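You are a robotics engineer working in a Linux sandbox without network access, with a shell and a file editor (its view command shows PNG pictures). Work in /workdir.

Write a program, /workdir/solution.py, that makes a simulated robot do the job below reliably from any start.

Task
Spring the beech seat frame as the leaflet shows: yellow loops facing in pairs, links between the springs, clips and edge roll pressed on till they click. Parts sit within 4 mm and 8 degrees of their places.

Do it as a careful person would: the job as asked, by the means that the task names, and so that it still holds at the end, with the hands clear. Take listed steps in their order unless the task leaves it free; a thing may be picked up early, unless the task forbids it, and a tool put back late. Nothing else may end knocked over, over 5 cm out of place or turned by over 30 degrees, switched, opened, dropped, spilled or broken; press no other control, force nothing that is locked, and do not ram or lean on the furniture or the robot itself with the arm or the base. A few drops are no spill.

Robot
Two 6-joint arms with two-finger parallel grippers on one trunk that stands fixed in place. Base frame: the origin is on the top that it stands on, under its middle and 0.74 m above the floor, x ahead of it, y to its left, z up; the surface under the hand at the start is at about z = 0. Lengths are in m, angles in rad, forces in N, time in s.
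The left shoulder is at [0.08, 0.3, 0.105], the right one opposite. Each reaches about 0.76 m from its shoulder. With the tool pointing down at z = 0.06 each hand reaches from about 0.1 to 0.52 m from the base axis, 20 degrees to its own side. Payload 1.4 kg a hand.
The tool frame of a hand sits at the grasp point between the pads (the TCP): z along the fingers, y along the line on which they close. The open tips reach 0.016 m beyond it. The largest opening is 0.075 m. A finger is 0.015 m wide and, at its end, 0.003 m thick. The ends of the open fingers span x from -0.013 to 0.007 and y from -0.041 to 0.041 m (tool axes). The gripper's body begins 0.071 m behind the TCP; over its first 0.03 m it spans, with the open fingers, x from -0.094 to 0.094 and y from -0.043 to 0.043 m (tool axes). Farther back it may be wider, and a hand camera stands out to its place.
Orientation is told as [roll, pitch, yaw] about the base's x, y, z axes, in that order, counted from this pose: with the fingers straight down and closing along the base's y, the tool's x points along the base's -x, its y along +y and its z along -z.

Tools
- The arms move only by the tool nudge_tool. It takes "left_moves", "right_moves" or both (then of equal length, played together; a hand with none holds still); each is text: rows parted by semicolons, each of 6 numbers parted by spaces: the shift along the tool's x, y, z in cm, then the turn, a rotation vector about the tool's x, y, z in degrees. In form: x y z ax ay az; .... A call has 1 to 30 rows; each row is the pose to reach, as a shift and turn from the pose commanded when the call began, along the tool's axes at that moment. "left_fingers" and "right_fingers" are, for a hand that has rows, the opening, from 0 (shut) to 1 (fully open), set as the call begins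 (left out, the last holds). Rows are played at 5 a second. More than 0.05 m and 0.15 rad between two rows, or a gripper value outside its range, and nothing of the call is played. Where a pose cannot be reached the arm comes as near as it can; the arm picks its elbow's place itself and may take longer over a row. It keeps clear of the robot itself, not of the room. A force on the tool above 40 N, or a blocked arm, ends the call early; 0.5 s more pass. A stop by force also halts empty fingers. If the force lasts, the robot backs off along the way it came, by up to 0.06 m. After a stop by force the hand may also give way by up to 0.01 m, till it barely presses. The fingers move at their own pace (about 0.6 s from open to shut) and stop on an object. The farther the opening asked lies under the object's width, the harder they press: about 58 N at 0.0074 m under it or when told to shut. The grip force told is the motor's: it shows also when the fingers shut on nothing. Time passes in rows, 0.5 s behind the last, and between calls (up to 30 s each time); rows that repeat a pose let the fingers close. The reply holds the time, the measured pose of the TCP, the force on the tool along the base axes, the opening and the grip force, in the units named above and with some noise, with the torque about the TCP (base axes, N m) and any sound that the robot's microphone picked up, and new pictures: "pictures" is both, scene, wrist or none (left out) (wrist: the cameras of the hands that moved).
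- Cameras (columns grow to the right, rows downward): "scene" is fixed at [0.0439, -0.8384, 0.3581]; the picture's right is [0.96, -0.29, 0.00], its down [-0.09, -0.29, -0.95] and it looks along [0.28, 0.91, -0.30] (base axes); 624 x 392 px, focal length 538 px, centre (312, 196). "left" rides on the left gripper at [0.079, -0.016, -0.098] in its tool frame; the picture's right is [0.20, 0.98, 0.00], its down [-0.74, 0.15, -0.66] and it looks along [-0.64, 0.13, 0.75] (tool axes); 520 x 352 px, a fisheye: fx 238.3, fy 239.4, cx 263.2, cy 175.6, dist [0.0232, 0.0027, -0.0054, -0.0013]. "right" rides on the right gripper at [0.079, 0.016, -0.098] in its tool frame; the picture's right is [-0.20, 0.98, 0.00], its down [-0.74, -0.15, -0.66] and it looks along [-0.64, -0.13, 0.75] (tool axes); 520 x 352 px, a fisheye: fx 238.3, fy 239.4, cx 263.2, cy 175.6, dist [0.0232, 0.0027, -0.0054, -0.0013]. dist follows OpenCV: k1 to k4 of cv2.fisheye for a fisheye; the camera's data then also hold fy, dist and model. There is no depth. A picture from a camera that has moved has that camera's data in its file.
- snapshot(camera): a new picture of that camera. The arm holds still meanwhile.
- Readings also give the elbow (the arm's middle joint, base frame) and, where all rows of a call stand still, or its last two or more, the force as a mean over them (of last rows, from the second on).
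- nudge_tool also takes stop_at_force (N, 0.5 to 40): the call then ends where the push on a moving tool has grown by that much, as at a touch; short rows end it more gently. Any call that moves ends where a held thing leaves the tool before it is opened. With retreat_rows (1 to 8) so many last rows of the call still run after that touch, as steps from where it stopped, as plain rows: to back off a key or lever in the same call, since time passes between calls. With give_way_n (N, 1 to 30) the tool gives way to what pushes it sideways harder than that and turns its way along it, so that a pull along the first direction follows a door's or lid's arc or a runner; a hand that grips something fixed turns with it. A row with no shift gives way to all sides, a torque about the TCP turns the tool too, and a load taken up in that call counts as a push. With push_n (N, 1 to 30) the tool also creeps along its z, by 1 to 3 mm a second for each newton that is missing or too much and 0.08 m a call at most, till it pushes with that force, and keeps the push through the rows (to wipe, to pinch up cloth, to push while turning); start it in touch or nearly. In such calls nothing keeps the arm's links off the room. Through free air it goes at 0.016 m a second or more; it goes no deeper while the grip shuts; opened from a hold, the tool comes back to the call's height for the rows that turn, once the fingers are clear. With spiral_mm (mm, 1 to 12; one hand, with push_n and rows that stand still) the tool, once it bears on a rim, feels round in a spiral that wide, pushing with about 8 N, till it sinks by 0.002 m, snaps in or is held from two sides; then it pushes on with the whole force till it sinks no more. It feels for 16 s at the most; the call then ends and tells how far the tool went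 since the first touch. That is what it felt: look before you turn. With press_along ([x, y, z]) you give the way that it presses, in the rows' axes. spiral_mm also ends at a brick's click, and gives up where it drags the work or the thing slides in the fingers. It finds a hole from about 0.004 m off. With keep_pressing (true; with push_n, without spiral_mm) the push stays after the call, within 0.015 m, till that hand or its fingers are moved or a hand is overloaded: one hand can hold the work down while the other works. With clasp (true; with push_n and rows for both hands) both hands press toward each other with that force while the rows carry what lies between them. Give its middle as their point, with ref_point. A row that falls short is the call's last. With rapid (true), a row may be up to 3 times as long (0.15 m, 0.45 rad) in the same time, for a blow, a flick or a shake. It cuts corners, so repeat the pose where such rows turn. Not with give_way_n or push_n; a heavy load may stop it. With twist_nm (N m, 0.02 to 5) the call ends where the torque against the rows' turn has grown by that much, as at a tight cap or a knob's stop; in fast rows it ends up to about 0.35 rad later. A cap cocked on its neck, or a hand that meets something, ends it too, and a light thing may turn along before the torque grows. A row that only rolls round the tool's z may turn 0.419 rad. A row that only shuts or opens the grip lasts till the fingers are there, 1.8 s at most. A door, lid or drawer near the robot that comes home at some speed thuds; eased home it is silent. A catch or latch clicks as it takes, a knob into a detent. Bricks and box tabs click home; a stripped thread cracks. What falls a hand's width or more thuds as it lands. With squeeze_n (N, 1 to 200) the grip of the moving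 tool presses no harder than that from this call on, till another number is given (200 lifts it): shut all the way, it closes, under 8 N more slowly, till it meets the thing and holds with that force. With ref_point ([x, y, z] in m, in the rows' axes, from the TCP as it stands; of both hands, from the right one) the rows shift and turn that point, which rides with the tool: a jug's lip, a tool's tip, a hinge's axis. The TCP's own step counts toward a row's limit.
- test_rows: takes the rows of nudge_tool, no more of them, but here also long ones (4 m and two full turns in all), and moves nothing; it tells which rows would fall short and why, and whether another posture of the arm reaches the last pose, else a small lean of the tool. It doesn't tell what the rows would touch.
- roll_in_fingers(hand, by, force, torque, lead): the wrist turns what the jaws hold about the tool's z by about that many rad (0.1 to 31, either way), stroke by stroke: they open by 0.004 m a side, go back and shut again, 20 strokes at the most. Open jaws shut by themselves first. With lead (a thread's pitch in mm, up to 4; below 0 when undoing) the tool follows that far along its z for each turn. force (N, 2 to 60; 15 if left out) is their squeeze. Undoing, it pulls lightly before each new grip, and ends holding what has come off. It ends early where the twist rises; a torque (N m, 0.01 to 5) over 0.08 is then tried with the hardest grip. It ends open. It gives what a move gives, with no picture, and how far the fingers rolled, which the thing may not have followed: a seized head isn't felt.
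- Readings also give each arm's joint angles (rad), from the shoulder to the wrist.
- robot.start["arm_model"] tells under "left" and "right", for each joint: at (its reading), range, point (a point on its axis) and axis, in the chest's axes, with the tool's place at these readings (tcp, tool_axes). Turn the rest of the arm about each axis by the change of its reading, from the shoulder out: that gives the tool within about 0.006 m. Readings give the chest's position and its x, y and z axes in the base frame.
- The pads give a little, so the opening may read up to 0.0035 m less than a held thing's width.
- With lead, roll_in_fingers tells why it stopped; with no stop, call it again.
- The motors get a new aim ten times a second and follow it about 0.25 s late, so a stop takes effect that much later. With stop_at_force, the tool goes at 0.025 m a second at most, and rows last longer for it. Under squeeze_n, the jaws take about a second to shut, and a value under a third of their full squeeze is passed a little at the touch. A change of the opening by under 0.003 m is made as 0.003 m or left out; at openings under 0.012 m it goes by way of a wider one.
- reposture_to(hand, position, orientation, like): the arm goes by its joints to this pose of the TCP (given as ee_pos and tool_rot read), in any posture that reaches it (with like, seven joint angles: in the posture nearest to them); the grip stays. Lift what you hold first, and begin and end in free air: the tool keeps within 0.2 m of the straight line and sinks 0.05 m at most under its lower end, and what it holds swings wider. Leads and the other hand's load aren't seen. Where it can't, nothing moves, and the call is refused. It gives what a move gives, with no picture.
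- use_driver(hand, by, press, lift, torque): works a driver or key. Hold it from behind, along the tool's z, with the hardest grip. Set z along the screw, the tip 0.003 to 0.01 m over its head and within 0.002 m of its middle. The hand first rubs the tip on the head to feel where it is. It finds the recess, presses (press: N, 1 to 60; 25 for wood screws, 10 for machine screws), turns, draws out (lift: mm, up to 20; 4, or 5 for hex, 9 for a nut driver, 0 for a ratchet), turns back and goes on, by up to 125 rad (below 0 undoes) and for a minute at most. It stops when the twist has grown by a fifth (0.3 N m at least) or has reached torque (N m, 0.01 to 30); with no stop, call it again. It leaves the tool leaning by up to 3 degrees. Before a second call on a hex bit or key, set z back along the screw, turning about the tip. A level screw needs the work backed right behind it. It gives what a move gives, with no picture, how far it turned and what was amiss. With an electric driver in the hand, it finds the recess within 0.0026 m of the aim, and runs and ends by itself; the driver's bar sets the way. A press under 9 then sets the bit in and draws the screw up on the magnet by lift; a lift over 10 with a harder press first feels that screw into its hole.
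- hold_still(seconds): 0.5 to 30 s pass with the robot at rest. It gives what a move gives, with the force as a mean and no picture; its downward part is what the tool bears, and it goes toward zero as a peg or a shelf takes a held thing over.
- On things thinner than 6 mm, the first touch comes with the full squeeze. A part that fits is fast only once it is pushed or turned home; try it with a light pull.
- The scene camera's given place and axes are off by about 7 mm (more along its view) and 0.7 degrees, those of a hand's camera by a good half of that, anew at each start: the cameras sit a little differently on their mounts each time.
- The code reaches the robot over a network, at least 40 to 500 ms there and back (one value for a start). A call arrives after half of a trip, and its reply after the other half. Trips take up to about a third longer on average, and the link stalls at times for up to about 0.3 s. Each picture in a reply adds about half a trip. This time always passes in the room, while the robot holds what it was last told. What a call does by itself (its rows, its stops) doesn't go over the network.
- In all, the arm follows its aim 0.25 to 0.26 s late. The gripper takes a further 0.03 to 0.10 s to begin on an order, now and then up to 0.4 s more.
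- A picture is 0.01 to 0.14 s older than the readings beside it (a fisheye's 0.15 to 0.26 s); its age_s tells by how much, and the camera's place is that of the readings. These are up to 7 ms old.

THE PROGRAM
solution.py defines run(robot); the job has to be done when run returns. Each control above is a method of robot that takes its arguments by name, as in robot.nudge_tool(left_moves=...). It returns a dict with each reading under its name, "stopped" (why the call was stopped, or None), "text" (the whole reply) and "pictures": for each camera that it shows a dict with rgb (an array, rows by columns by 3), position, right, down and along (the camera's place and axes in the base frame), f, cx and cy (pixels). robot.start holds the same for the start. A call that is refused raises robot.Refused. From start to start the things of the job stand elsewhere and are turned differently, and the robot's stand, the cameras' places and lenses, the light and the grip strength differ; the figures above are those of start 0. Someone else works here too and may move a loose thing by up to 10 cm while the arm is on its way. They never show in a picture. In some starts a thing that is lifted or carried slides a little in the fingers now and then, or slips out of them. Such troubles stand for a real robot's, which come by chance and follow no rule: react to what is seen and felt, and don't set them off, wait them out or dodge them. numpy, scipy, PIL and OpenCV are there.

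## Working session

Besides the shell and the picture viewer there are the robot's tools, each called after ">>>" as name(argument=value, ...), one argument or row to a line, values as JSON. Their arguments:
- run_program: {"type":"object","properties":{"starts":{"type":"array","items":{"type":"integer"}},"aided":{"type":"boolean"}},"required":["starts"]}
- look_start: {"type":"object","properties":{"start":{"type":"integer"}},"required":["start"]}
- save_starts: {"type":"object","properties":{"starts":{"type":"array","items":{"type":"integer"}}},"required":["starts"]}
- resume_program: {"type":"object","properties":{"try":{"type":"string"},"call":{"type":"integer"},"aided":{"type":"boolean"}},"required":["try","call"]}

Start 0 reads:
time: 0.0
left_ee_pos: [0.3987, 0.2952, 0.1258]
left_tool_rot: [-0.011, 0.003, 0.003]
left_force: [-0.4, 0.2, 0.1]
left_torque: [-0.01, 0.01, 0.02]
left_grip_width: 0.0749
left_grip_force: 0.0
left_joint angles: [0.007, 0.438, 0.0, 1.285, 1.421, 1.56, 0.01]
left_elbow: [0.192, 0.2991, 0.3442]
right_ee_pos: [0.3969, -0.2941, 0.125]
right_tool_rot: [0.012, 0.038, -0.003]
right_force: [1.6, 0.2, 0.7]
right_torque: [0.02, 0.02, 0.01]
right_grip_width: 0.0749
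right_grip_force: 0.1
right_joint angles: [0.009, 0.468, 0.0, 1.251, 1.459, 1.559, 0.012]
right_elbow: [0.199, -0.2989, 0.3409]
chest position: [-0.0, -0.0, 0.1051]
chest axes: [[1.0, 0.0, 0.0], [0.0, 1.0, 0.0], [0.0, 0.0, 1.0]]
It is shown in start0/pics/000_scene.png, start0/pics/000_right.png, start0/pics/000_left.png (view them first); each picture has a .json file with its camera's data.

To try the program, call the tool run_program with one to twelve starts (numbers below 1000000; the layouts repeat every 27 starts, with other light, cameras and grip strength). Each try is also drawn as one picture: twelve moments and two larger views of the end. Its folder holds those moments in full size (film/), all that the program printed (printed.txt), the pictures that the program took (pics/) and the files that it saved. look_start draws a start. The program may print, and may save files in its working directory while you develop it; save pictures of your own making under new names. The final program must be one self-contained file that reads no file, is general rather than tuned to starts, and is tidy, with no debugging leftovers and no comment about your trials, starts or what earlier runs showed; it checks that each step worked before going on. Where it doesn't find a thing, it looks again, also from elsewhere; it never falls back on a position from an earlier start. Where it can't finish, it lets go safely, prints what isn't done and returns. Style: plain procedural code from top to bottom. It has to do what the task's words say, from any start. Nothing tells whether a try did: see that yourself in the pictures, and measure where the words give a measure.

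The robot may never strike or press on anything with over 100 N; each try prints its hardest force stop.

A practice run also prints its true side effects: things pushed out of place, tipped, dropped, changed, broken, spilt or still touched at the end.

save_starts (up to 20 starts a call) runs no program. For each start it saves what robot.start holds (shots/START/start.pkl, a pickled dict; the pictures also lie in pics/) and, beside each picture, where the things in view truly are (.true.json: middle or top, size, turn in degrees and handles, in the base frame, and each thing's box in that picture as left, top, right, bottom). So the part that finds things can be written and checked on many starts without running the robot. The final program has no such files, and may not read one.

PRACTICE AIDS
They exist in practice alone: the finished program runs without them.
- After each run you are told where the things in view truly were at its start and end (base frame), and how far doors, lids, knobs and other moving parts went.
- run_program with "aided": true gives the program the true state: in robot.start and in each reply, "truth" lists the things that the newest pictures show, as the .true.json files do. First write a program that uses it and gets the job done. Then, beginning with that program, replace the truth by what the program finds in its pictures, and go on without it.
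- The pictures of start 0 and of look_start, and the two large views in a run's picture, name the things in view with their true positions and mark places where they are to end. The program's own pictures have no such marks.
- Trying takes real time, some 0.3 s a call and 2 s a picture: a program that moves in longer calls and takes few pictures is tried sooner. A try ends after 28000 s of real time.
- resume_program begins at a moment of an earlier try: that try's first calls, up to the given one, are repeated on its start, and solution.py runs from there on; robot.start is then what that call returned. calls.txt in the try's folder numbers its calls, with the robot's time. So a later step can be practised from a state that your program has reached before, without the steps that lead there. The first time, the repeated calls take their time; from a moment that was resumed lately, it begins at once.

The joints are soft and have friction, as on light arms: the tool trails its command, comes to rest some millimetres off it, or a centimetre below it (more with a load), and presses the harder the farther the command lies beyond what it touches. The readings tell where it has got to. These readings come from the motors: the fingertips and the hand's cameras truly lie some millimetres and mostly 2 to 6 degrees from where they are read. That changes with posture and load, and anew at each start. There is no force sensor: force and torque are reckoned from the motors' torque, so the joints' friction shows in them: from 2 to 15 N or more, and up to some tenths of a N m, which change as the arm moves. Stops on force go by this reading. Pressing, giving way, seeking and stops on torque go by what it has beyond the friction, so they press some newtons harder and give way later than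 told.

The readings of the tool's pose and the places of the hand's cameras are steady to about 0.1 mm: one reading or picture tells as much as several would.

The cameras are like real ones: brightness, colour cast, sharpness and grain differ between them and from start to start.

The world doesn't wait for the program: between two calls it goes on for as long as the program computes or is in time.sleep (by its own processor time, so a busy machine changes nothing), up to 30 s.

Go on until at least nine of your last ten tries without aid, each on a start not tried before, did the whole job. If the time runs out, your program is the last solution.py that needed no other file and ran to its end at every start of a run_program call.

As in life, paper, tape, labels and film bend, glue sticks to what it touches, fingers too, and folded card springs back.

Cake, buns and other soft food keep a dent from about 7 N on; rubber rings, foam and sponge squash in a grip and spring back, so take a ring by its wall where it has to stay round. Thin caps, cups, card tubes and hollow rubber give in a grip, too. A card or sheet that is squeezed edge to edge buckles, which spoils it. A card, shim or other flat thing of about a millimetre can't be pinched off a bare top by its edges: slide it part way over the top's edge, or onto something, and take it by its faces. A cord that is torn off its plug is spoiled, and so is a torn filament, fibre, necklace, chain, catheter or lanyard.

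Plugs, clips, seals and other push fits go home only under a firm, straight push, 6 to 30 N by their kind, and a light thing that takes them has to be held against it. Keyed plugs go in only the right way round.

```bash
cd /workdir; ls -laR . | head -50; cat start0/pics/*.json; nproc; free -g; python3 -V
```

```text
.:
total 16
drwxr-xr-x  4 agent agent 4096 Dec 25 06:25 .
drwxr-xr-x 22 root  root  4096 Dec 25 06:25 ..
drwxr-xr-x  2 agent agent 4096 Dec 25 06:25 pics
drwxr-xr-x  3 agent agent 4096 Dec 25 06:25 start0

./pics:
total 8
drwxr-xr-x 2 agent agent 4096 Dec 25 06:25 .
drwxr-xr-x 4 agent agent 4096 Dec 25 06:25 ..

./start0:
total 12
drwxr-xr-x 3 agent agent 4096 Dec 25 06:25 .
drwxr-xr-x 4 agent agent 4096 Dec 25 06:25 ..
drwxr-xr-x 2 agent agent 4096 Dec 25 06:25 pics

./start0/pics:
total 852
drwxr-xr-x 2 agent agent   4096 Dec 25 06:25 .
drwxr-xr-x 3 agent agent   4096 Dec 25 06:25 ..
-rw-r--r-- 1 agent agent    275 Jan  1  1970 000_left.json
-rw-r--r-- 1 agent agent 283886 Jan  1  1970 000_left.png
-rw-r--r-- 1 agent agent    277 Jan  1  1970 000_right.json
-rw-r--r-- 1 agent agent 220162 Jan  1  1970 000_right.png
-rw-r--r-- 1 agent agent    195 Jan  1  1970 000_scene.json
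-rw-r--r-- 1 agent agent 342468 Jan  1  1970 000_scene.png
{"position": [0.3203, 0.2792, 0.2244], "right": [-0.2056, 0.9786, -0.012], "down": [0.7401, 0.1635, 0.6523], "along": [0.6403, 0.1252, -0.7579], "f": 238.3, "cx": 263.2, "cy": 175.6, "fy": 239.4, "dist": [0.0232, 0.0027, -0.0054, -0.0013], "model": "fisheye", "age_s": 0.199}{"position": [0.3223, -0.2776, 0.2261], "right": [0.2066, 0.9784, 0.0025], "down": [0.7624, -0.1626, 0.6262], "along": [0.6132, -0.1275, -0.7796], "f": 238.3, "cx": 263.2, "cy": 175.6, "fy": 239.4, "dist": [0.0232, 0.0027, -0.0054, -0.0013], "model": "fisheye", "age_s": 0.174}{"position": [0.0439, -0.8384, 0.3581], "right": [0.9573, -0.289, 0.0], "down": [-0.0876, -0.29, -0.953], "along": [0.2754, 0.9123, -0.3029], "f": 538.5, "cx": 312.0, "cy": 196.0, "age_s": 0.043}2
               total        used        free      shared  buff/cache   available
Mem:               3           0           3           0           0           3
Swap:              0           0           0
Python 3.13.15
```

View /workdir/start0/pics/000_scene.png

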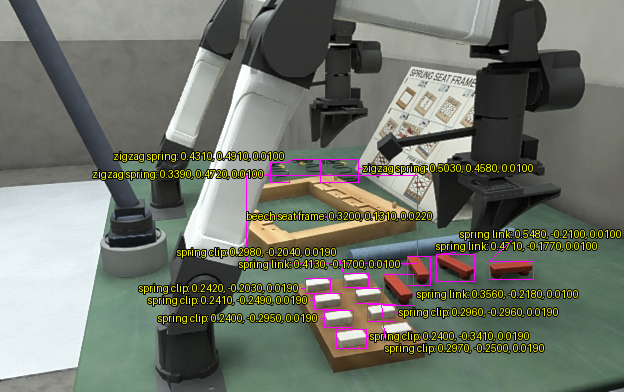

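View /workdir/start0/pics/000_right.png

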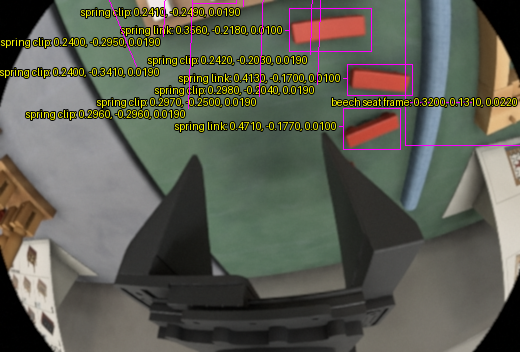

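View /workdir/start0/pics/000_left.png

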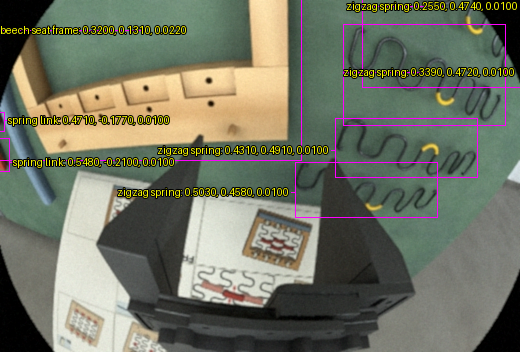

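>>> save_starts(
  starts=[0,1,2,3,4,5,6,7,8,9,10,11,12,13,14,15,16,17,18,19],
)

```text
shots/0: start.pkl, pics/000_scene.true.json, pics/000_right.true.json, pics/000_left.true.json
shots/1: start.pkl, pics/000_scene.true.json, pics/000_right.true.json, pics/000_left.true.json
shots/2: start.pkl, pics/000_scene.true.json, pics/000_right.true.json, pics/000_left.true.json
shots/3: start.pkl, pics/000_scene.true.json, pics/000_right.true.json, pics/000_left.true.json
shots/4: start.pkl, pics/000_scene.true.json, pics/000_right.true.json, pics/000_left.true.json
shots/5: start.pkl, pics/000_scene.true.json, pics/000_right.true.json, pics/000_left.true.json
shots/6: start.pkl, pics/000_scene.true.json, pics/000_right.true.json, pics/000_left.true.json
shots/7: start.pkl, pics/000_scene.true.json, pics/000_right.true.json, pics/000_left.true.json
shots/8: start.pkl, pics/000_scene.true.json, pics/000_right.true.json, pics/000_left.true.json
shots/9: start.pkl, pics/000_scene.true.json, pics/000_right.true.json, pics/000_left.true.json
shots/10: start.pkl, pics/000_scene.true.json, pics/000_right.true.json, pics/000_left.true.json
shots/11: start.pkl, pics/000_scene.true.json, pics/000_right.true.json, pics/000_left.true.json
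shots/12: start.pkl, pics/000_scene.true.json, pics/000_right.true.json, pics/000_left.true.json
shots/13: start.pkl, pics/000_scene.true.json, pics/000_right.true.json, pics/000_left.true.json
shots/14: start.pkl, pics/000_scene.true.json, pics/000_right.true.json, pics/000_left.true.json
shots/15: start.pkl, pics/000_scene.true.json, pics/000_right.true.json, pics/000_left.true.json
shots/16: start.pkl, pics/000_scene.true.json, pics/000_right.true.json, pics/000_left.true.json
shots/17: start.pkl, pics/000_scene.true.json, pics/000_right.true.json, pics/000_left.true.json
shots/18: start.pkl, pics/000_scene.true.json, pics/000_right.true.json, pics/000_left.true.json
shots/19: start.pkl, pics/000_scene.true.json, pics/000_right.true.json, pics/000_left.true.json
```

>>> look_start(
  start=1,
)

```text
time: 0.0
left_ee_pos: [0.3985, 0.2948, 0.1154]
left_tool_rot: [-0.012, 0.007, 0.005]
left_force: [0.2, 0.1, 0.7]
left_torque: [-0.04, -0.01, 0.03]
left_grip_width: 0.0751
left_grip_force: 0.1
left_joint angles: [0.009, 0.438, 0.0, 1.328, 1.382, 1.559, 0.012]
left_elbow: [0.1919, 0.299, 0.344]
right_ee_pos: [0.3982, -0.295, 0.121]
right_tool_rot: [0.009, 0.023, 0.002]
right_force: [0.3, 1.3, -0.3]
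right_torque: [0.01, 0.0, -0.01]
right_grip_width: 0.0751
right_grip_force: 0.0
right_joint angles: [0.009, 0.456, 0.0, 1.285, 1.424, 1.56, 0.009]
right_elbow: [0.1959, -0.2991, 0.3419]
chest position: [-0.0001, 0.0, 0.1051]
chest axes: [[1.0, 0.0, 0.0], [0.0, 1.0, 0.0], [0.0, 0.0, 1.0]]
pictures: runs/002_start1/pics/000_scene.png, runs/002_start1/pics/000_right.png, runs/002_start1/pics/000_left.png
```

```bash
cd /workdir; ls -R shots/0 runs; python3 -c "
import json,pickle
for c in ['scene','left','right']:
    d=json.load(open(f'shots/0/pics/000_{c}.true.json'))
    print(c)
    if isinstance(d,dict):
        for k,v in d.items():
            if isinstance(v,list):
                for e in v: print('  ',k,e)
            else: print(k,v)
    else:
        for e in d: print('  ',e)
s=pickle.load(open('shots/0/start.pkl','rb'))
for k,v in s.items():
    if k=='pictures':
        for c in v: print(c,{a:(b if a!='rgb' else b.shape) for a,b in v[c].items()})
    else: print(k,repr(v))
"
```

```text
runs:
002_start1

runs/002_start1:
pics

runs/002_start1/pics:
000_left.json
000_left.png
000_right.json
000_right.png
000_scene.json
000_scene.png

shots/0:
pics
start.pkl

shots/0/pics:
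000_left.json
000_left.png
000_left.true.json
000_right.json
000_right.png
000_right.true.json
000_scene.json
000_scene.png
000_scene.true.json
scene
time_s 0.0
   things {'name': 'beech seat frame', 'centre': [0.32, 0.131, 0.022], 'size': [0.32, 0.3, 0.044], 'yaw': 102.0, 'tilt': 0, 'foot_top_z': [0.0, 0.044], 'box': [246, 175, 417, 263]}
   things {'name': 'zigzag spring', 'centre': [0.255, 0.474, 0.01], 'size': [0.046, 0.227, 0.022], 'yaw': -8.0, 'tilt': 0, 'foot_top_z': [-0.001, 0.021]}
   things {'name': 'zigzag spring', 'centre': [0.339, 0.472, 0.01], 'size': [0.046, 0.227, 0.022], 'yaw': 0.0, 'tilt': 0, 'foot_top_z': [-0.001, 0.021], 'box': [270, 162, 289, 182]}
   things {'name': 'zigzag spring', 'centre': [0.431, 0.491, 0.01], 'size': [0.046, 0.227, 0.022], 'yaw': -179.0, 'tilt': 0, 'foot_top_z': [-0.001, 0.021], 'box': [291, 159, 325, 175]}
   things {'name': 'zigzag spring', 'centre': [0.503, 0.458, 0.01], 'size': [0.046, 0.227, 0.022], 'yaw': -2.0, 'tilt': 0, 'foot_top_z': [-0.001, 0.021], 'box': [320, 159, 358, 182]}
   things {'name': 'spring link', 'centre': [0.356, -0.218, 0.01], 'size': [0.064, 0.018, 0.019], 'yaw': -91.0, 'tilt': 0, 'foot_top_z': [0.0, 0.019], 'box': [383, 274, 413, 305]}
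   things {'name': 'spring link', 'centre': [0.413, -0.17, 0.01], 'size': [0.064, 0.018, 0.019], 'yaw': -102.0, 'tilt': 0, 'foot_top_z': [0.0, 0.019], 'box': [407, 256, 430, 285]}
   things {'name': 'spring link', 'centre': [0.471, -0.177, 0.01], 'size': [0.064, 0.018, 0.019], 'yaw': -76.0, 'tilt': 0, 'foot_top_z': [0.0, 0.019], 'box': [436, 254, 474, 281]}
   things {'name': 'spring link', 'centre': [0.548, -0.21, 0.01], 'size': [0.064, 0.018, 0.019], 'yaw': 174.0, 'tilt': 0, 'foot_top_z': [0.0, 0.019], 'box': [489, 261, 533, 279]}
   things {'name': 'spring clip', 'centre': [0.242, -0.203, 0.019], 'size': [0.016, 0.032, 0.026], 'yaw': -91.0, 'tilt': 0, 'foot_top_z': [0.006, 0.032], 'box': [305, 278, 330, 293]}
   things {'name': 'spring clip', 'centre': [0.241, -0.249, 0.019], 'size': [0.016, 0.032, 0.026], 'yaw': -91.0, 'tilt': 0, 'foot_top_z': [0.006, 0.032], 'box': [314, 293, 341, 309]}
   things {'name': 'spring clip', 'centre': [0.24, -0.295, 0.019], 'size': [0.016, 0.032, 0.026], 'yaw': -91.0, 'tilt': 0, 'foot_top_z': [0.006, 0.032], 'box': [324, 310, 353, 327]}
   things {'name': 'spring clip', 'centre': [0.24, -0.341, 0.019], 'size': [0.016, 0.032, 0.026], 'yaw': -91.0, 'tilt': 0, 'foot_top_z': [0.006, 0.032], 'box': [336, 329, 366, 348]}
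   things {'name': 'spring clip', 'centre': [0.298, -0.204, 0.019], 'size': [0.016, 0.032, 0.026], 'yaw': -91.0, 'tilt': 0, 'foot_top_z': [0.006, 0.032], 'box': [343, 273, 368, 287]}
   things {'name': 'spring clip', 'centre': [0.297, -0.25, 0.019], 'size': [0.016, 0.032, 0.026], 'yaw': -91.0, 'tilt': 0, 'foot_top_z': [0.006, 0.032], 'box': [355, 288, 381, 303]}
   things {'name': 'spring clip', 'centre': [0.296, -0.296, 0.019], 'size': [0.016, 0.032, 0.026], 'yaw': -91.0, 'tilt': 0, 'foot_top_z': [0.006, 0.032], 'box': [367, 304, 395, 321]}
left
time_s 0.0
   things {'name': 'beech seat frame', 'centre': [0.32, 0.131, 0.022], 'size': [0.32, 0.3, 0.044], 'yaw': 102.0, 'tilt': 0, 'foot_top_z': [0.0, 0.044], 'box': [-12, -101, 301, 160]}
   things {'name': 'zigzag spring', 'centre': [0.255, 0.474, 0.01], 'size': [0.046, 0.227, 0.022], 'yaw': -8.0, 'tilt': 0, 'foot_top_z': [-0.001, 0.021], 'box': [362, -77, 529, 87]}
   things {'name': 'zigzag spring', 'centre': [0.339, 0.472, 0.01], 'size': [0.046, 0.227, 0.022], 'yaw': 0.0, 'tilt': 0, 'foot_top_z': [-0.001, 0.021], 'box': [343, 24, 505, 125]}
   things {'name': 'zigzag spring', 'centre': [0.431, 0.491, 0.01], 'size': [0.046, 0.227, 0.022], 'yaw': -179.0, 'tilt': 0, 'foot_top_z': [-0.001, 0.021], 'box': [335, 118, 477, 177]}
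   things {'name': 'zigzag spring', 'centre': [0.503, 0.458, 0.01], 'size': [0.046, 0.227, 0.022], 'yaw': -2.0, 'tilt': 0, 'foot_top_z': [-0.001, 0.021], 'box': [295, 162, 437, 217]}
   things {'name': 'spring link', 'centre': [0.356, -0.218, 0.01], 'size': [0.064, 0.018, 0.019], 'yaw': -91.0, 'tilt': 0, 'foot_top_z': [0.0, 0.019]}
   things {'name': 'spring link', 'centre': [0.413, -0.17, 0.01], 'size': [0.064, 0.018, 0.019], 'yaw': -102.0, 'tilt': 0, 'foot_top_z': [0.0, 0.019]}
   things {'name': 'spring link', 'centre': [0.471, -0.177, 0.01], 'size': [0.064, 0.018, 0.019], 'yaw': -76.0, 'tilt': 0, 'foot_top_z': [0.0, 0.019], 'box': [-10, 112, 4, 131]}
   things {'name': 'spring link', 'centre': [0.548, -0.21, 0.01], 'size': [0.064, 0.018, 0.019], 'yaw': 174.0, 'tilt': 0, 'foot_top_z': [0.0, 0.019], 'box': [-11, 138, 9, 171]}
   things {'name': 'spring clip', 'centre': [0.242, -0.203, 0.019], 'size': [0.016, 0.032, 0.026], 'yaw': -91.0, 'tilt': 0, 'foot_top_z': [0.006, 0.032]}
   things {'name': 'spring clip', 'centre': [0.241, -0.249, 0.019], 'size': [0.016, 0.032, 0.026], 'yaw': -91.0, 'tilt': 0, 'foot_top_z': [0.006, 0.032]}
   things {'name': 'spring clip', 'centre': [0.24, -0.295, 0.019], 'size': [0.016, 0.032, 0.026], 'yaw': -91.0, 'tilt': 0, 'foot_top_z': [0.006, 0.032]}
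   things {'name': 'spring clip', 'centre': [0.24, -0.341, 0.019], 'size': [0.016, 0.032, 0.026], 'yaw': -91.0, 'tilt': 0, 'foot_top_z': [0.006, 0.032]}
   things {'name': 'spring clip', 'centre': [0.298, -0.204, 0.019], 'size': [0.016, 0.032, 0.026], 'yaw': -91.0, 'tilt': 0, 'foot_top_z': [0.006, 0.032]}
   things {'name': 'spring clip', 'centre': [0.297, -0.25, 0.019], 'size': [0.016, 0.032, 0.026], 'yaw': -91.0, 'tilt': 0, 'foot_top_z': [0.006, 0.032]}
   things {'name': 'spring clip', 'centre': [0.296, -0.296, 0.019], 'size': [0.016, 0.032, 0.026], 'yaw': -91.0, 'tilt': 0, 'foot_top_z': [0.006, 0.032]}
right
time_s 0.0
   things {'name': 'beech seat frame', 'centre': [0.32, 0.131, 0.022], 'size': [0.32, 0.3, 0.044], 'yaw': 102.0, 'tilt': 0, 'foot_top_z': [0.0, 0.044], 'box': [405, -76, 538, 145]}
   things {'name': 'zigzag spring', 'centre': [0.255, 0.474, 0.01], 'size': [0.046, 0.227, 0.022], 'yaw': -8.0, 'tilt': 0, 'foot_top_z': [-0.001, 0.021]}
   things {'name': 'zigzag spring', 'centre': [0.339, 0.472, 0.01], 'size': [0.046, 0.227, 0.022], 'yaw': 0.0, 'tilt': 0, 'foot_top_z': [-0.001, 0.021]}
   things {'name': 'zigzag spring', 'centre': [0.431, 0.491, 0.01], 'size': [0.046, 0.227, 0.022], 'yaw': -179.0, 'tilt': 0, 'foot_top_z': [-0.001, 0.021]}
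   things {'name': 'zigzag spring', 'centre': [0.503, 0.458, 0.01], 'size': [0.046, 0.227, 0.022], 'yaw': -2.0, 'tilt': 0, 'foot_top_z': [-0.001, 0.021]}
   things {'name': 'spring link', 'centre': [0.356, -0.218, 0.01], 'size': [0.064, 0.018, 0.019], 'yaw': -91.0, 'tilt': 0, 'foot_top_z': [0.0, 0.019], 'box': [289, 8, 371, 51]}
   things {'name': 'spring link', 'centre': [0.413, -0.17, 0.01], 'size': [0.064, 0.018, 0.019], 'yaw': -102.0, 'tilt': 0, 'foot_top_z': [0.0, 0.019], 'box': [347, 64, 412, 95]}
   things {'name': 'spring link', 'centre': [0.471, -0.177, 0.01], 'size': [0.064, 0.018, 0.019], 'yaw': -76.0, 'tilt': 0, 'foot_top_z': [0.0, 0.019], 'box': [343, 108, 400, 149]}
   things {'name': 'spring link', 'centre': [0.548, -0.21, 0.01], 'size': [0.064, 0.018, 0.019], 'yaw': 174.0, 'tilt': 0, 'foot_top_z': [0.0, 0.019]}
   things {'name': 'spring clip', 'centre': [0.242, -0.203, 0.019], 'size': [0.016, 0.032, 0.026], 'yaw': -91.0, 'tilt': 0, 'foot_top_z': [0.006, 0.032], 'box': [314, -98, 346, -82]}
   things {'name': 'spring clip', 'centre': [0.241, -0.249, 0.019], 'size': [0.016, 0.032, 0.026], 'yaw': -91.0, 'tilt': 0, 'foot_top_z': [0.006, 0.032], 'box': [247, -101, 279, -79]}
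   things {'name': 'spring clip', 'centre': [0.24, -0.295, 0.019], 'size': [0.016, 0.032, 0.026], 'yaw': -91.0, 'tilt': 0, 'foot_top_z': [0.006, 0.032], 'box': [167, -99, 222, -59]}
   things {'name': 'spring clip', 'centre': [0.24, -0.341, 0.019], 'size': [0.016, 0.032, 0.026], 'yaw': -91.0, 'tilt': 0, 'foot_top_z': [0.006, 0.032], 'box': [98, -91, 175, -27]}
   things {'name': 'spring clip', 'centre': [0.298, -0.204, 0.019], 'size': [0.016, 0.032, 0.026], 'yaw': -91.0, 'tilt': 0, 'foot_top_z': [0.006, 0.032], 'box': [321, -64, 361, -16]}
   things {'name': 'spring clip', 'centre': [0.297, -0.25, 0.019], 'size': [0.016, 0.032, 0.026], 'yaw': -91.0, 'tilt': 0, 'foot_top_z': [0.006, 0.032], 'box': [263, -57, 295, -12]}
   things {'name': 'spring clip', 'centre': [0.296, -0.296, 0.019], 'size': [0.016, 0.032, 0.026], 'yaw': -91.0, 'tilt': 0, 'foot_top_z': [0.006, 0.032], 'box': [192, -44, 236, 3]}
stopped None
text 'time: 0.0\nleft_ee_pos: [0.3987, 0.2952, 0.1258]\nleft_tool_rot: [-0.011, 0.003, 0.003]\nleft_force: [-0.4, 0.2, 0.1]\nleft_torque: [-0.01, 0.01, 0.02]\nleft_grip_width: 0.0749\nleft_grip_force: 0.0\nleft_joint angles: [0.007, 0.438, 0.0, 1.285, 1.421, 1.56, 0.01]\nleft_elbow: [0.192, 0.2991, 0.3442]\nright_ee_pos: [0.3969, -0.2941, 0.125]\nright_tool_rot: [0.012, 0.038, -0.003]\nright_force: [1.6, 0.2, 0.7]\nright_torque: [0.02, 0.02, 0.01]\nright_grip_width: 0.0749\nright_grip_force: 0.1\nright_joint angles: [0.009, 0.468, 0.0, 1.251, 1.459, 1.559, 0.012]\nright_elbow: [0.199, -0.2989, 0.3409]\nchest position: [-0.0, -0.0, 0.1051]\nchest axes: [[1.0, 0.0, 0.0], [0.0, 1.0, 0.0], [0.0, 0.0, 1.0]]'
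time 0.0
left_ee_pos [0.3987, 0.2952, 0.1258]
left_tool_rot [-0.011, 0.003, 0.003]
left_force [-0.4, 0.2, 0.1]
left_torque [-0.01, 0.01, 0.02]
left_grip_width 0.0749
left_grip_force 0.0
left_joint angles [0.007, 0.438, 0.0, 1.285, 1.421, 1.56, 0.01]
left_elbow [0.192, 0.2991, 0.3442]
right_ee_pos [0.3969, -0.2941, 0.125]
right_tool_rot [0.012, 0.038, -0.003]
right_force [1.6, 0.2, 0.7]
right_torque [0.02, 0.02, 0.01]
right_grip_width 0.0749
right_grip_force 0.1
right_joint angles [0.009, 0.468, 0.0, 1.251, 1.459, 1.559, 0.012]
right_elbow [0.199, -0.2989, 0.3409]
chest position [-0.0, -0.0, 0.1051]
chest axes [[1.0, 0.0, 0.0], [0.0, 1.0, 0.0], [0.0, 0.0, 1.0]]
scene {'position': array([ 0.0439, -0.8384,  0.3581]), 'right': array([ 0.9573, -0.289 ,  0.    ]), 'down': array([-0.0876, -0.29  , -0.953 ]), 'along': array([ 0.2754,  0.9123, -0.3029]), 'f': 538.5, 'cx': 312.0, 'cy': 196.0, 'age_s': 0.043, 'rgb': (392, 624, 3)}
right {'position': array([ 0.3223, -0.2776,  0.2261]), 'right': array([0.2066, 0.9784, 0.0025]), 'down': array([ 0.7624, -0.1626,  0.6262]), 'along': array([ 0.6132, -0.1275, -0.7796]), 'f': 238.3, 'cx': 263.2, 'cy': 175.6, 'fy': 239.4, 'dist': array([ 0.0232,  0.0027, -0.0054, -0.0013]), 'model': 'fisheye', 'age_s': 0.174, 'rgb': (352, 520, 3)}
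left {'position': array([0.3203, 0.2792, 0.2244]), 'right': array([-0.2056,  0.9786, -0.012 ]), 'down': array([0.7401, 0.1635, 0.6523]), 'along': array([ 0.6403,  0.1252, -0.7579]), 'f': 238.3, 'cx': 263.2, 'cy': 175.6, 'fy': 239.4, 'dist': array([ 0.0232,  0.0027, -0.0054, -0.0013]), 'model': 'fisheye', 'age_s': 0.199, 'rgb': (352, 520, 3)}
arm_model {'left': {'at': [0.00733, 0.43878, 0.0, 1.28509, 1.42122, 1.55945, 0.01012], 'range': [[-2.58309, 3.01942], [-1.53589, 2.05949], [0.0, 0.0], [0.03491, 3.05433], [-1.53589, 1.53589], [0.03491, 3.10669], [-2.05949, 2.05949]], 'point': [[0.06, 0.3, -0.0409], [0.08, 0.2998, 0.0], [0.08, 0.2998, 0.0], [0.1922, 0.299, 0.239], [0.4434, 0.2972, 0.2609], [0.4827, 0.2969, 0.1868], [0.4431, 0.2968, 0.1517]], 'axis': [[0.0, 0.0, -1.0], [0.0073, 1.0, 0.0], [0.0, 0.0, 0.0], [0.0073, 1.0, 0.0], [0.0073, 1.0, 0.0], [1.0, -0.0073, -0.0035], [0.0036, 0.0113, 0.9999]], 'slides': [False, False, False, False, False, False, False], 'tcp': [0.3986, 0.2952, 0.0208], 'tool_axes': [[-1.0, -0.0028, 0.0036], [-0.0028, 0.9999, -0.0113], [-0.0036, -0.0113, -0.9999]]}, 'right': {'at': [0.00942, 0.46845, 0.0, 1.25175, 1.45997, 1.55806, 0.01292], 'range': [[-2.58309, 3.01942], [-1.53589, 2.05949], [0.0, 0.0], [0.03491, 3.05433], [-1.53589, 1.53589], [0.03491, 3.10669], [-2.05949, 2.05949]], 'point': [[0.06, -0.3, -0.0409], [0.08, -0.2998, 0.0], [0.08, -0.2998, 0.0], [0.1992, -0.2987, 0.2356], [0.4504, -0.2963, 0.2585], [0.487, -0.296, 0.183], [0.4462, -0.2959, 0.1492]], 'axis': [[0.0, 0.0, 1.0], [-0.0094, 1.0, 0.0], [0.0, 0.0, 0.0], [-0.0094, 1.0, 0.0], [-0.0094, 1.0, 0.0], [-0.9992, -0.0094, 0.0385], [-0.0387, 0.0124, -0.9992]], 'slides': [False, False, False, False, False, False, False], 'tcp': [0.3971, -0.2942, 0.0201], 'tool_axes': [[-0.9992, 0.0036, 0.0387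], [0.0041, 0.9999, 0.0122], [-0.0387, 0.0124, -0.9992]]}}
```

View /workdir/runs/002_start1/pics/000_scene.png

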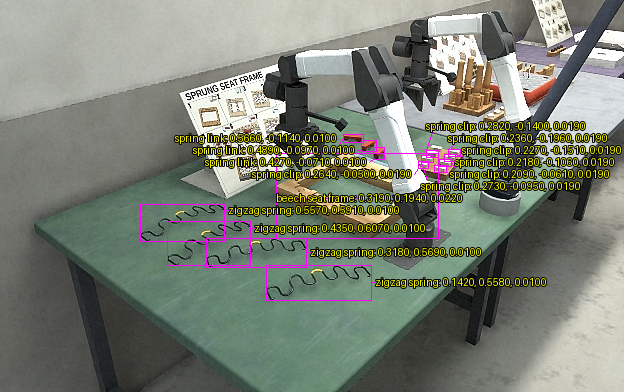

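```bash
cd /workdir; mkdir -p tmp; cat > tmp/lay.py <<'E'
import json,pickle,sys,numpy as np
for s in range(int(sys.argv[1]),int(sys.argv[2])):
    seen={}
    for c in ['scene','left','right']:
        d=json.load(open(f'shots/{s}/pics/000_{c}.true.json'))
        for e in d['things']:
            seen[(e['name'],tuple(e['centre']))]=e
    st=pickle.load(open(f'shots/{s}/start.pkl','rb'))
    print('==',s,'cam',st['pictures']['scene']['position'],st['pictures']['scene']['f'], st['pictures']['left']['f'],st['left_ee_pos'],st['right_ee_pos'], st['arm_model']['left']['point'][1])
    by={}
    for (n,c),e in seen.items(): by.setdefault(n,[]).append(e)
    for n,l in by.items():
        print('  ',n,l[0]['size'],' '.join(f"({e['centre'][0]:.3f},{e['centre'][1]:.3f},{e['centre'][2]:.3f}|{e['yaw']:.0f})" for e in (l if n!='spring clip' else [l[0],l[-1]])),len(l))
E
python3 tmp/lay.py 0 20
```

```text
== 0 cam [ 0.0439 -0.8384  0.3581] 538.5 238.3 [0.3987, 0.2952, 0.1258] [0.3969, -0.2941, 0.125] [0.08, 0.2998, 0.0]
   beech seat frame [0.32, 0.3, 0.044] (0.320,0.131,0.022|102) 1
   zigzag spring [0.046, 0.227, 0.022] (0.255,0.474,0.010|-8) (0.339,0.472,0.010|0) (0.431,0.491,0.010|-179) (0.503,0.458,0.010|-2) 4
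   spring link [0.064, 0.018, 0.019] (0.356,-0.218,0.010|-91) (0.413,-0.170,0.010|-102) (0.471,-0.177,0.010|-76) (0.548,-0.210,0.010|174) 4
   spring clip [0.016, 0.032, 0.026] (0.242,-0.203,0.019|-91) (0.296,-0.296,0.019|-91) 7
== 1 cam [-0.4318  1.2529  0.6864] 538.5 238.3 [0.3985, 0.2948, 0.1154] [0.3982, -0.295, 0.121] [0.08, 0.2998, 0.0]
   beech seat frame [0.32, 0.3, 0.044] (0.319,0.194,0.022|0) 1
   zigzag spring [0.046, 0.227, 0.022] (0.142,0.558,0.010|-28) (0.318,0.569,0.010|-30) (0.435,0.607,0.010|0) (0.557,0.591,0.010|-5) 4
   spring link [0.064, 0.018, 0.019] (0.427,-0.071,0.010|103) (0.443,-0.211,0.010|-123) (0.566,-0.114,0.010|27) (0.489,-0.097,0.010|-86) 4
   spring clip [0.016, 0.032, 0.026] (0.209,-0.061,0.019|-79) (0.282,-0.140,0.019|-79) 7
== 2 cam [-0.3761 -0.6728  0.4255] 538.5 238.3 [0.3987, 0.2945, 0.1218] [0.3956, -0.2946, 0.1251] [0.08, 0.2998, 0.0]
   beech seat frame [0.32, 0.3, 0.044] (0.357,0.053,0.022|-91) 1
   zigzag spring [0.046, 0.227, 0.022] (0.216,0.365,0.010|-7) (0.303,0.374,0.010|2) (0.393,0.375,0.010|-9) (0.484,0.408,0.010|2) 4
   spring link [0.064, 0.018, 0.019] (0.399,-0.253,0.010|-60) (0.345,-0.400,0.010|41) (0.478,-0.305,0.010|117) (0.542,-0.280,0.010|-53) 4
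   spring clip [0.016, 0.032, 0.026] (0.190,-0.272,0.019|-89) (0.248,-0.363,0.019|-89) 7
== 3 cam [-0.0444 -1.258   0.465 ] 538.5 238.3 [0.3984, 0.2946, 0.115] [0.3988, -0.2944, 0.1198] [0.08, 0.2998, 0.0]
   beech seat frame [0.32, 0.3, 0.044] (0.345,0.027,0.022|-91) 1
   zigzag spring [0.046, 0.227, 0.022] (0.153,0.339,0.010|0) (0.299,0.374,0.010|12) (0.397,0.348,0.010|-5) (0.498,0.416,0.010|8) 4
   spring link [0.064, 0.018, 0.019] (0.367,-0.301,0.010|156) (0.555,-0.373,0.010|-88) (0.596,-0.237,0.010|-85) (0.493,-0.283,0.010|-68) 4
   spring clip [0.016, 0.032, 0.026] (0.208,-0.269,0.019|-111) (0.228,-0.375,0.019|-111) 7
== 4 cam [-0.4287  1.2743  0.4001] 538.5 238.3 [0.3985, 0.2948, 0.1156] [0.3997, -0.2945, 0.1208] [0.08, 0.2998, 0.0]
   beech seat frame [0.32, 0.3, 0.044] (0.393,0.124,0.022|-3) 1
   zigzag spring [0.046, 0.227, 0.022] (0.252,0.439,0.010|-7) (0.339,0.417,0.010|-4) (0.421,0.419,0.010|-2) (0.588,0.502,0.010|13) 4
   spring link [0.064, 0.018, 0.019] (0.416,-0.241,0.010|-54) (0.399,-0.354,0.010|-122) (0.618,-0.207,0.010|148) (0.547,-0.286,0.010|-77) 4
   spring clip [0.016, 0.032, 0.026] (0.195,-0.245,0.019|-71) (0.278,-0.313,0.019|-71) 7
== 5 cam [-0.7063  1.4545  0.6356] 538.5 238.3 [0.3979, 0.2944, 0.1161] [0.3995, -0.2941, 0.1213] [0.08, 0.2998, 0.0]
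   beech seat frame [0.32, 0.3, 0.044] (0.396,0.119,0.022|-95) 1
   zigzag spring [0.046, 0.227, 0.022] (0.163,0.387,0.010|178) (0.325,0.493,0.010|-17) (0.419,0.465,0.010|0) (0.519,0.465,0.010|10) 4
   spring link [0.064, 0.018, 0.019] (0.450,-0.188,0.010|-77) (0.437,-0.274,0.010|-94) (0.507,-0.198,0.010|-78) (0.578,-0.213,0.010|3) 4
   spring clip [0.016, 0.032, 0.026] (0.307,-0.161,0.019|-128) (0.294,-0.268,0.019|-128) 7
== 6 cam [-0.3763  1.2977  0.6441] 538.5 238.3 [0.3984, 0.2948, 0.1159] [0.3989, -0.2947, 0.1205] [0.08, 0.2998, 0.0]
   beech seat frame [0.32, 0.3, 0.044] (0.286,0.267,0.022|-88) 1
   zigzag spring [0.046, 0.227, 0.022] (0.167,0.593,0.010|12) (0.268,0.588,0.010|7) (0.360,0.574,0.010|3) (0.444,0.567,0.010|-1) 4
   spring link [0.064, 0.018, 0.019] (0.346,-0.059,0.010|-113) (0.336,-0.204,0.010|-102) (0.563,-0.067,0.010|40) (0.440,-0.122,0.010|-133) 4
   spring clip [0.016, 0.032, 0.026] (0.190,-0.049,0.019|-113) (0.205,-0.156,0.019|-113) 7
== 7 cam [0.1654 1.2607 0.3331] 538.5 238.3 [0.3978, 0.2945, 0.1158] [0.3979, -0.295, 0.1214] [0.08, 0.2998, 0.0]
   beech seat frame [0.32, 0.3, 0.044] (0.367,0.252,0.022|-93) 1
   zigzag spring [0.046, 0.227, 0.022] (0.209,0.589,0.010|5) (0.319,0.564,0.010|-20) (0.432,0.594,0.010|2) (0.600,0.654,0.010|14) 4
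   spring link [0.064, 0.018, 0.019] (0.359,-0.099,0.010|-75) (0.531,-0.188,0.010|-94) (0.563,-0.050,0.010|132) (0.427,-0.223,0.010|-48) 4
   spring clip [0.016, 0.032, 0.026] (0.180,-0.079,0.019|-64) (0.271,-0.138,0.019|-64) 7
== 8 cam [-0.653  -0.9403  0.4649] 538.5 238.3 [0.3965, 0.2948, 0.1153] [0.3979, -0.2949, 0.1207] [0.08, 0.2998, 0.0]
   beech seat frame [0.32, 0.3, 0.044] (0.308,0.037,0.022|-84) 1
   zigzag spring [0.046, 0.227, 0.022] (0.238,0.393,0.010|15) (0.344,0.386,0.010|3) (0.419,0.365,0.010|0) (0.523,0.351,0.010|-7) 4
   spring link [0.064, 0.018, 0.019] (0.446,-0.305,0.010|-97) (0.375,-0.411,0.010|108) (0.397,-0.289,0.010|-112) (0.519,-0.388,0.010|-77) 4
   spring clip [0.016, 0.032, 0.026] (0.213,-0.276,0.019|-116) (0.223,-0.383,0.019|-116) 7
== 9 cam [-0.4065 -1.1789  0.7053] 538.5 238.3 [0.3999, 0.2942, 0.1052] [0.1602, -0.5419, 0.1264] [0.08, 0.2998, 0.0]
   beech seat frame [0.32, 0.3, 0.044] (0.390,-0.184,0.022|95) 1
   zigzag spring [0.046, 0.227, 0.022] (0.141,0.053,0.010|24) (0.269,0.174,0.010|0) (0.337,0.129,0.010|0) (0.449,0.168,0.010|16) 4
   spring link [0.064, 0.018, 0.019] (0.402,-0.487,0.010|-118) (0.400,-0.632,0.010|-80) (0.479,-0.486,0.010|-85) (0.553,-0.509,0.010|-60) 4
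   spring clip [0.016, 0.032, 0.026] (0.258,-0.515,0.019|-117) (0.266,-0.622,0.019|-117) 7
== 10 cam [-0.9401 -1.4374  1.0028] 538.5 238.3 [0.398, 0.294, 0.1181] [0.3954, -0.2947, 0.1238] [0.08, 0.2998, 0.0]
   beech seat frame [0.32, 0.3, 0.044] (0.384,0.225,0.022|-85) 1
   zigzag spring [0.046, 0.227, 0.022] (0.146,0.545,0.010|29) (0.301,0.598,0.010|-2) (0.395,0.576,0.010|11) (0.545,0.567,0.010|163) 4
   spring link [0.064, 0.018, 0.019] (0.416,-0.053,0.010|-107) (0.444,-0.195,0.010|-68) (0.526,-0.047,0.010|-112) (0.606,-0.175,0.010|-65) 4
   spring clip [0.016, 0.032, 0.026] (0.258,-0.094,0.019|-80) (0.329,-0.176,0.019|-80) 7
== 11 cam [-0.1829  1.2921  0.4402] 538.5 238.3 [0.3979, 0.2947, 0.123] [0.3944, -0.2952, 0.1281] [0.08, 0.2998, 0.0]
   beech seat frame [0.32, 0.3, 0.044] (0.320,0.029,0.022|82) 1
   zigzag spring [0.046, 0.227, 0.022] (0.259,0.396,0.010|-6) (0.332,0.361,0.010|0) (0.405,0.337,0.010|4) (0.500,0.362,0.010|4) 4
   spring link [0.064, 0.018, 0.019] (0.352,-0.304,0.010|-113) (0.559,-0.319,0.010|-77) (0.550,-0.175,0.010|-99) (0.468,-0.337,0.010|-124) 4
   spring clip [0.016, 0.032, 0.026] (0.205,-0.294,0.019|-95) (0.254,-0.390,0.019|-95) 7
== 12 cam [-0.3932 -1.3585  0.5368] 538.5 238.3 [0.4006, 0.2942, 0.114] [0.3991, -0.2951, 0.1206] [0.08, 0.2998, 0.0]
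   beech seat frame [0.32, 0.3, 0.044] (0.317,0.186,0.022|-80) 1
   zigzag spring [0.046, 0.227, 0.022] (0.217,0.534,0.010|11) (0.319,0.554,0.010|9) (0.419,0.509,0.010|-1) (0.574,0.513,0.010|37) 4
   spring link [0.064, 0.018, 0.019] (0.533,-0.107,0.010|-81) (0.387,-0.237,0.010|-117) (0.397,-0.146,0.010|-63) (0.514,-0.229,0.010|-118) 4
   spring clip [0.016, 0.032, 0.026] (0.248,-0.104,0.019|-118) (0.254,-0.212,0.019|-118) 7
== 13 cam [-0.5694  1.07    0.5254] 538.5 238.3 [0.3969, 0.2946, 0.1243] [0.3968, -0.2959, 0.126] [0.08, 0.2998, 0.0]
   beech seat frame [0.32, 0.3, 0.044] (0.390,0.144,0.022|-87) 1
   zigzag spring [0.046, 0.227, 0.022] (0.243,0.443,0.010|-11) (0.347,0.491,0.010|5) (0.425,0.509,0.010|1) (0.510,0.475,0.010|-5) 4
   spring link [0.064, 0.018, 0.019] (0.413,-0.193,0.010|-86) (0.551,-0.275,0.010|-107) (0.591,-0.144,0.010|-117) (0.459,-0.329,0.010|88) 4
   spring clip [0.016, 0.032, 0.026] (0.300,-0.201,0.019|-97) (0.345,-0.299,0.019|-97) 7
== 14 cam [-0.3606 -1.0739  0.4259] 538.5 238.3 [0.3951, 0.2947, 0.1158] [0.3999, -0.2948, 0.1206] [0.08, 0.2998, 0.0]
   beech seat frame [0.32, 0.3, 0.044] (0.395,0.076,0.022|-97) 1
   zigzag spring [0.046, 0.227, 0.022] (0.165,0.319,0.010|-4) (0.274,0.443,0.010|-14) (0.408,0.411,0.010|5) (0.508,0.434,0.010|-1) 4
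   spring link [0.064, 0.018, 0.019] (0.410,-0.240,0.010|18) (0.529,-0.362,0.010|-94) (0.529,-0.234,0.010|-72) (0.629,-0.317,0.010|-103) 4
   spring clip [0.016, 0.032, 0.026] (0.267,-0.256,0.019|-88) (0.326,-0.346,0.019|-88) 7
== 15 cam [-0.5076 -0.9521  0.3949] 538.5 238.3 [0.3984, 0.2949, 0.1153] [0.3981, -0.295, 0.1204] [0.08, 0.2998, 0.0]
   beech seat frame [0.32, 0.3, 0.044] (0.304,0.156,0.022|5) 1
   zigzag spring [0.046, 0.227, 0.022] (0.163,0.454,0.010|6) (0.288,0.489,0.010|-6) (0.394,0.460,0.010|-6) (0.515,0.470,0.010|-27) 4
   spring link [0.064, 0.018, 0.019] (0.428,-0.199,0.010|-34) (0.414,-0.287,0.010|-129) (0.506,-0.079,0.010|-91) (0.498,-0.188,0.010|-75) 4
   spring clip [0.016, 0.032, 0.026] (0.275,-0.186,0.019|-110) (0.297,-0.291,0.019|-110) 7
== 16 cam [-0.8498 -1.14    0.5014] 538.5 238.3 [0.3974, 0.2946, 0.1087] [0.4004, -0.2954, 0.1204] [0.08, 0.2998, 0.0]
   beech seat frame [0.32, 0.3, 0.044] (0.423,0.120,0.022|-93) 1
   zigzag spring [0.046, 0.227, 0.022] (0.207,0.461,0.010|-28) (0.355,0.500,0.010|0) (0.433,0.479,0.010|-1) (0.526,0.447,0.010|1) 4
   spring link [0.064, 0.018, 0.019] (0.527,-0.196,0.010|-89) (0.543,-0.284,0.010|-109) (0.431,-0.237,0.010|-82) (0.598,-0.202,0.010|-109) 4
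   spring clip [0.016, 0.032, 0.026] (0.273,-0.220,0.019|-80) (0.344,-0.301,0.019|-80) 7
== 17 cam [ 0.178  -0.7644  0.4069] 518.5 238.3 [0.3953, 0.2948, 0.1209] [0.3983, -0.2956, 0.1209] [0.08, 0.2998, 0.0]
   beech seat frame [0.32, 0.3, 0.044] (0.335,0.223,0.022|-170) 1
   zigzag spring [0.046, 0.227, 0.022] (0.246,0.531,0.010|-15) (0.355,0.576,0.010|1) (0.419,0.565,0.010|0) (0.493,0.561,0.010|-1) 4
   spring link [0.064, 0.018, 0.019] (0.392,-0.070,0.010|107) (0.409,-0.203,0.010|-99) (0.549,-0.106,0.010|-65) (0.481,-0.198,0.010|-90) 4
   spring clip [0.016, 0.032, 0.026] (0.127,-0.068,0.019|-65) (0.217,-0.127,0.019|-65) 7
== 18 cam [-0.0699 -0.775   0.3557] 538.5 238.3 [0.3968, 0.295, 0.1156] [0.3985, -0.2944, 0.1212] [0.08, 0.2998, 0.0]
   beech seat frame [0.32, 0.3, 0.044] (0.336,0.138,0.022|-91) 1
   zigzag spring [0.046, 0.227, 0.022] (0.269,0.482,0.010|-4) (0.349,0.482,0.010|0) (0.433,0.451,0.010|0) (0.507,0.444,0.010|-5) 4
   spring link [0.064, 0.018, 0.019] (0.409,-0.170,0.010|-76) (0.567,-0.238,0.010|-82) (0.535,-0.105,0.010|72) (0.437,-0.337,0.010|-80) 4
   spring clip [0.016, 0.032, 0.026] (0.193,-0.172,0.019|-66) (0.282,-0.233,0.019|-66) 7
== 19 cam [-0.3222 -1.3771  0.5572] 538.5 238.3 [0.3984, 0.2949, 0.1162] [0.3985, -0.2949, 0.121] [0.08, 0.2998, 0.0]
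   beech seat frame [0.32, 0.3, 0.044] (0.397,0.236,0.022|-92) 1
   zigzag spring [0.046, 0.227, 0.022] (0.188,0.496,0.010|3) (0.329,0.547,0.010|-175) (0.403,0.575,0.010|-1) (0.516,0.563,0.010|-1) 4
   spring link [0.064, 0.018, 0.019] (0.377,-0.111,0.010|-95) (0.446,-0.175,0.010|-92) (0.553,-0.106,0.010|-79) (0.421,-0.257,0.010|150) 4
   spring clip [0.016, 0.032, 0.026] (0.222,-0.147,0.019|-83) (0.289,-0.231,0.019|-83) 7
```

>>> save_starts(
  starts=[20,21,22,23,24,25,26,27,28,29],
)

```text
shots/20: start.pkl, pics/000_scene.true.json, pics/000_right.true.json, pics/000_left.true.json
shots/21: start.pkl, pics/000_scene.true.json, pics/000_right.true.json, pics/000_left.true.json
shots/22: start.pkl, pics/000_scene.true.json, pics/000_right.true.json, pics/000_left.true.json
shots/23: start.pkl, pics/000_scene.true.json, pics/000_right.true.json, pics/000_left.true.json
shots/24: start.pkl, pics/000_scene.true.json, pics/000_right.true.json, pics/000_left.true.json
shots/25: start.pkl, pics/000_scene.true.json, pics/000_right.true.json, pics/000_left.true.json
shots/26: start.pkl, pics/000_scene.true.json, pics/000_right.true.json, pics/000_left.true.json
shots/27: start.pkl, pics/000_scene.true.json, pics/000_right.true.json, pics/000_left.true.json
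shots/28: start.pkl, pics/000_scene.true.json, pics/000_right.true.json, pics/000_left.true.json
shots/29: start.pkl, pics/000_scene.true.json, pics/000_right.true.json, pics/000_left.true.json
```

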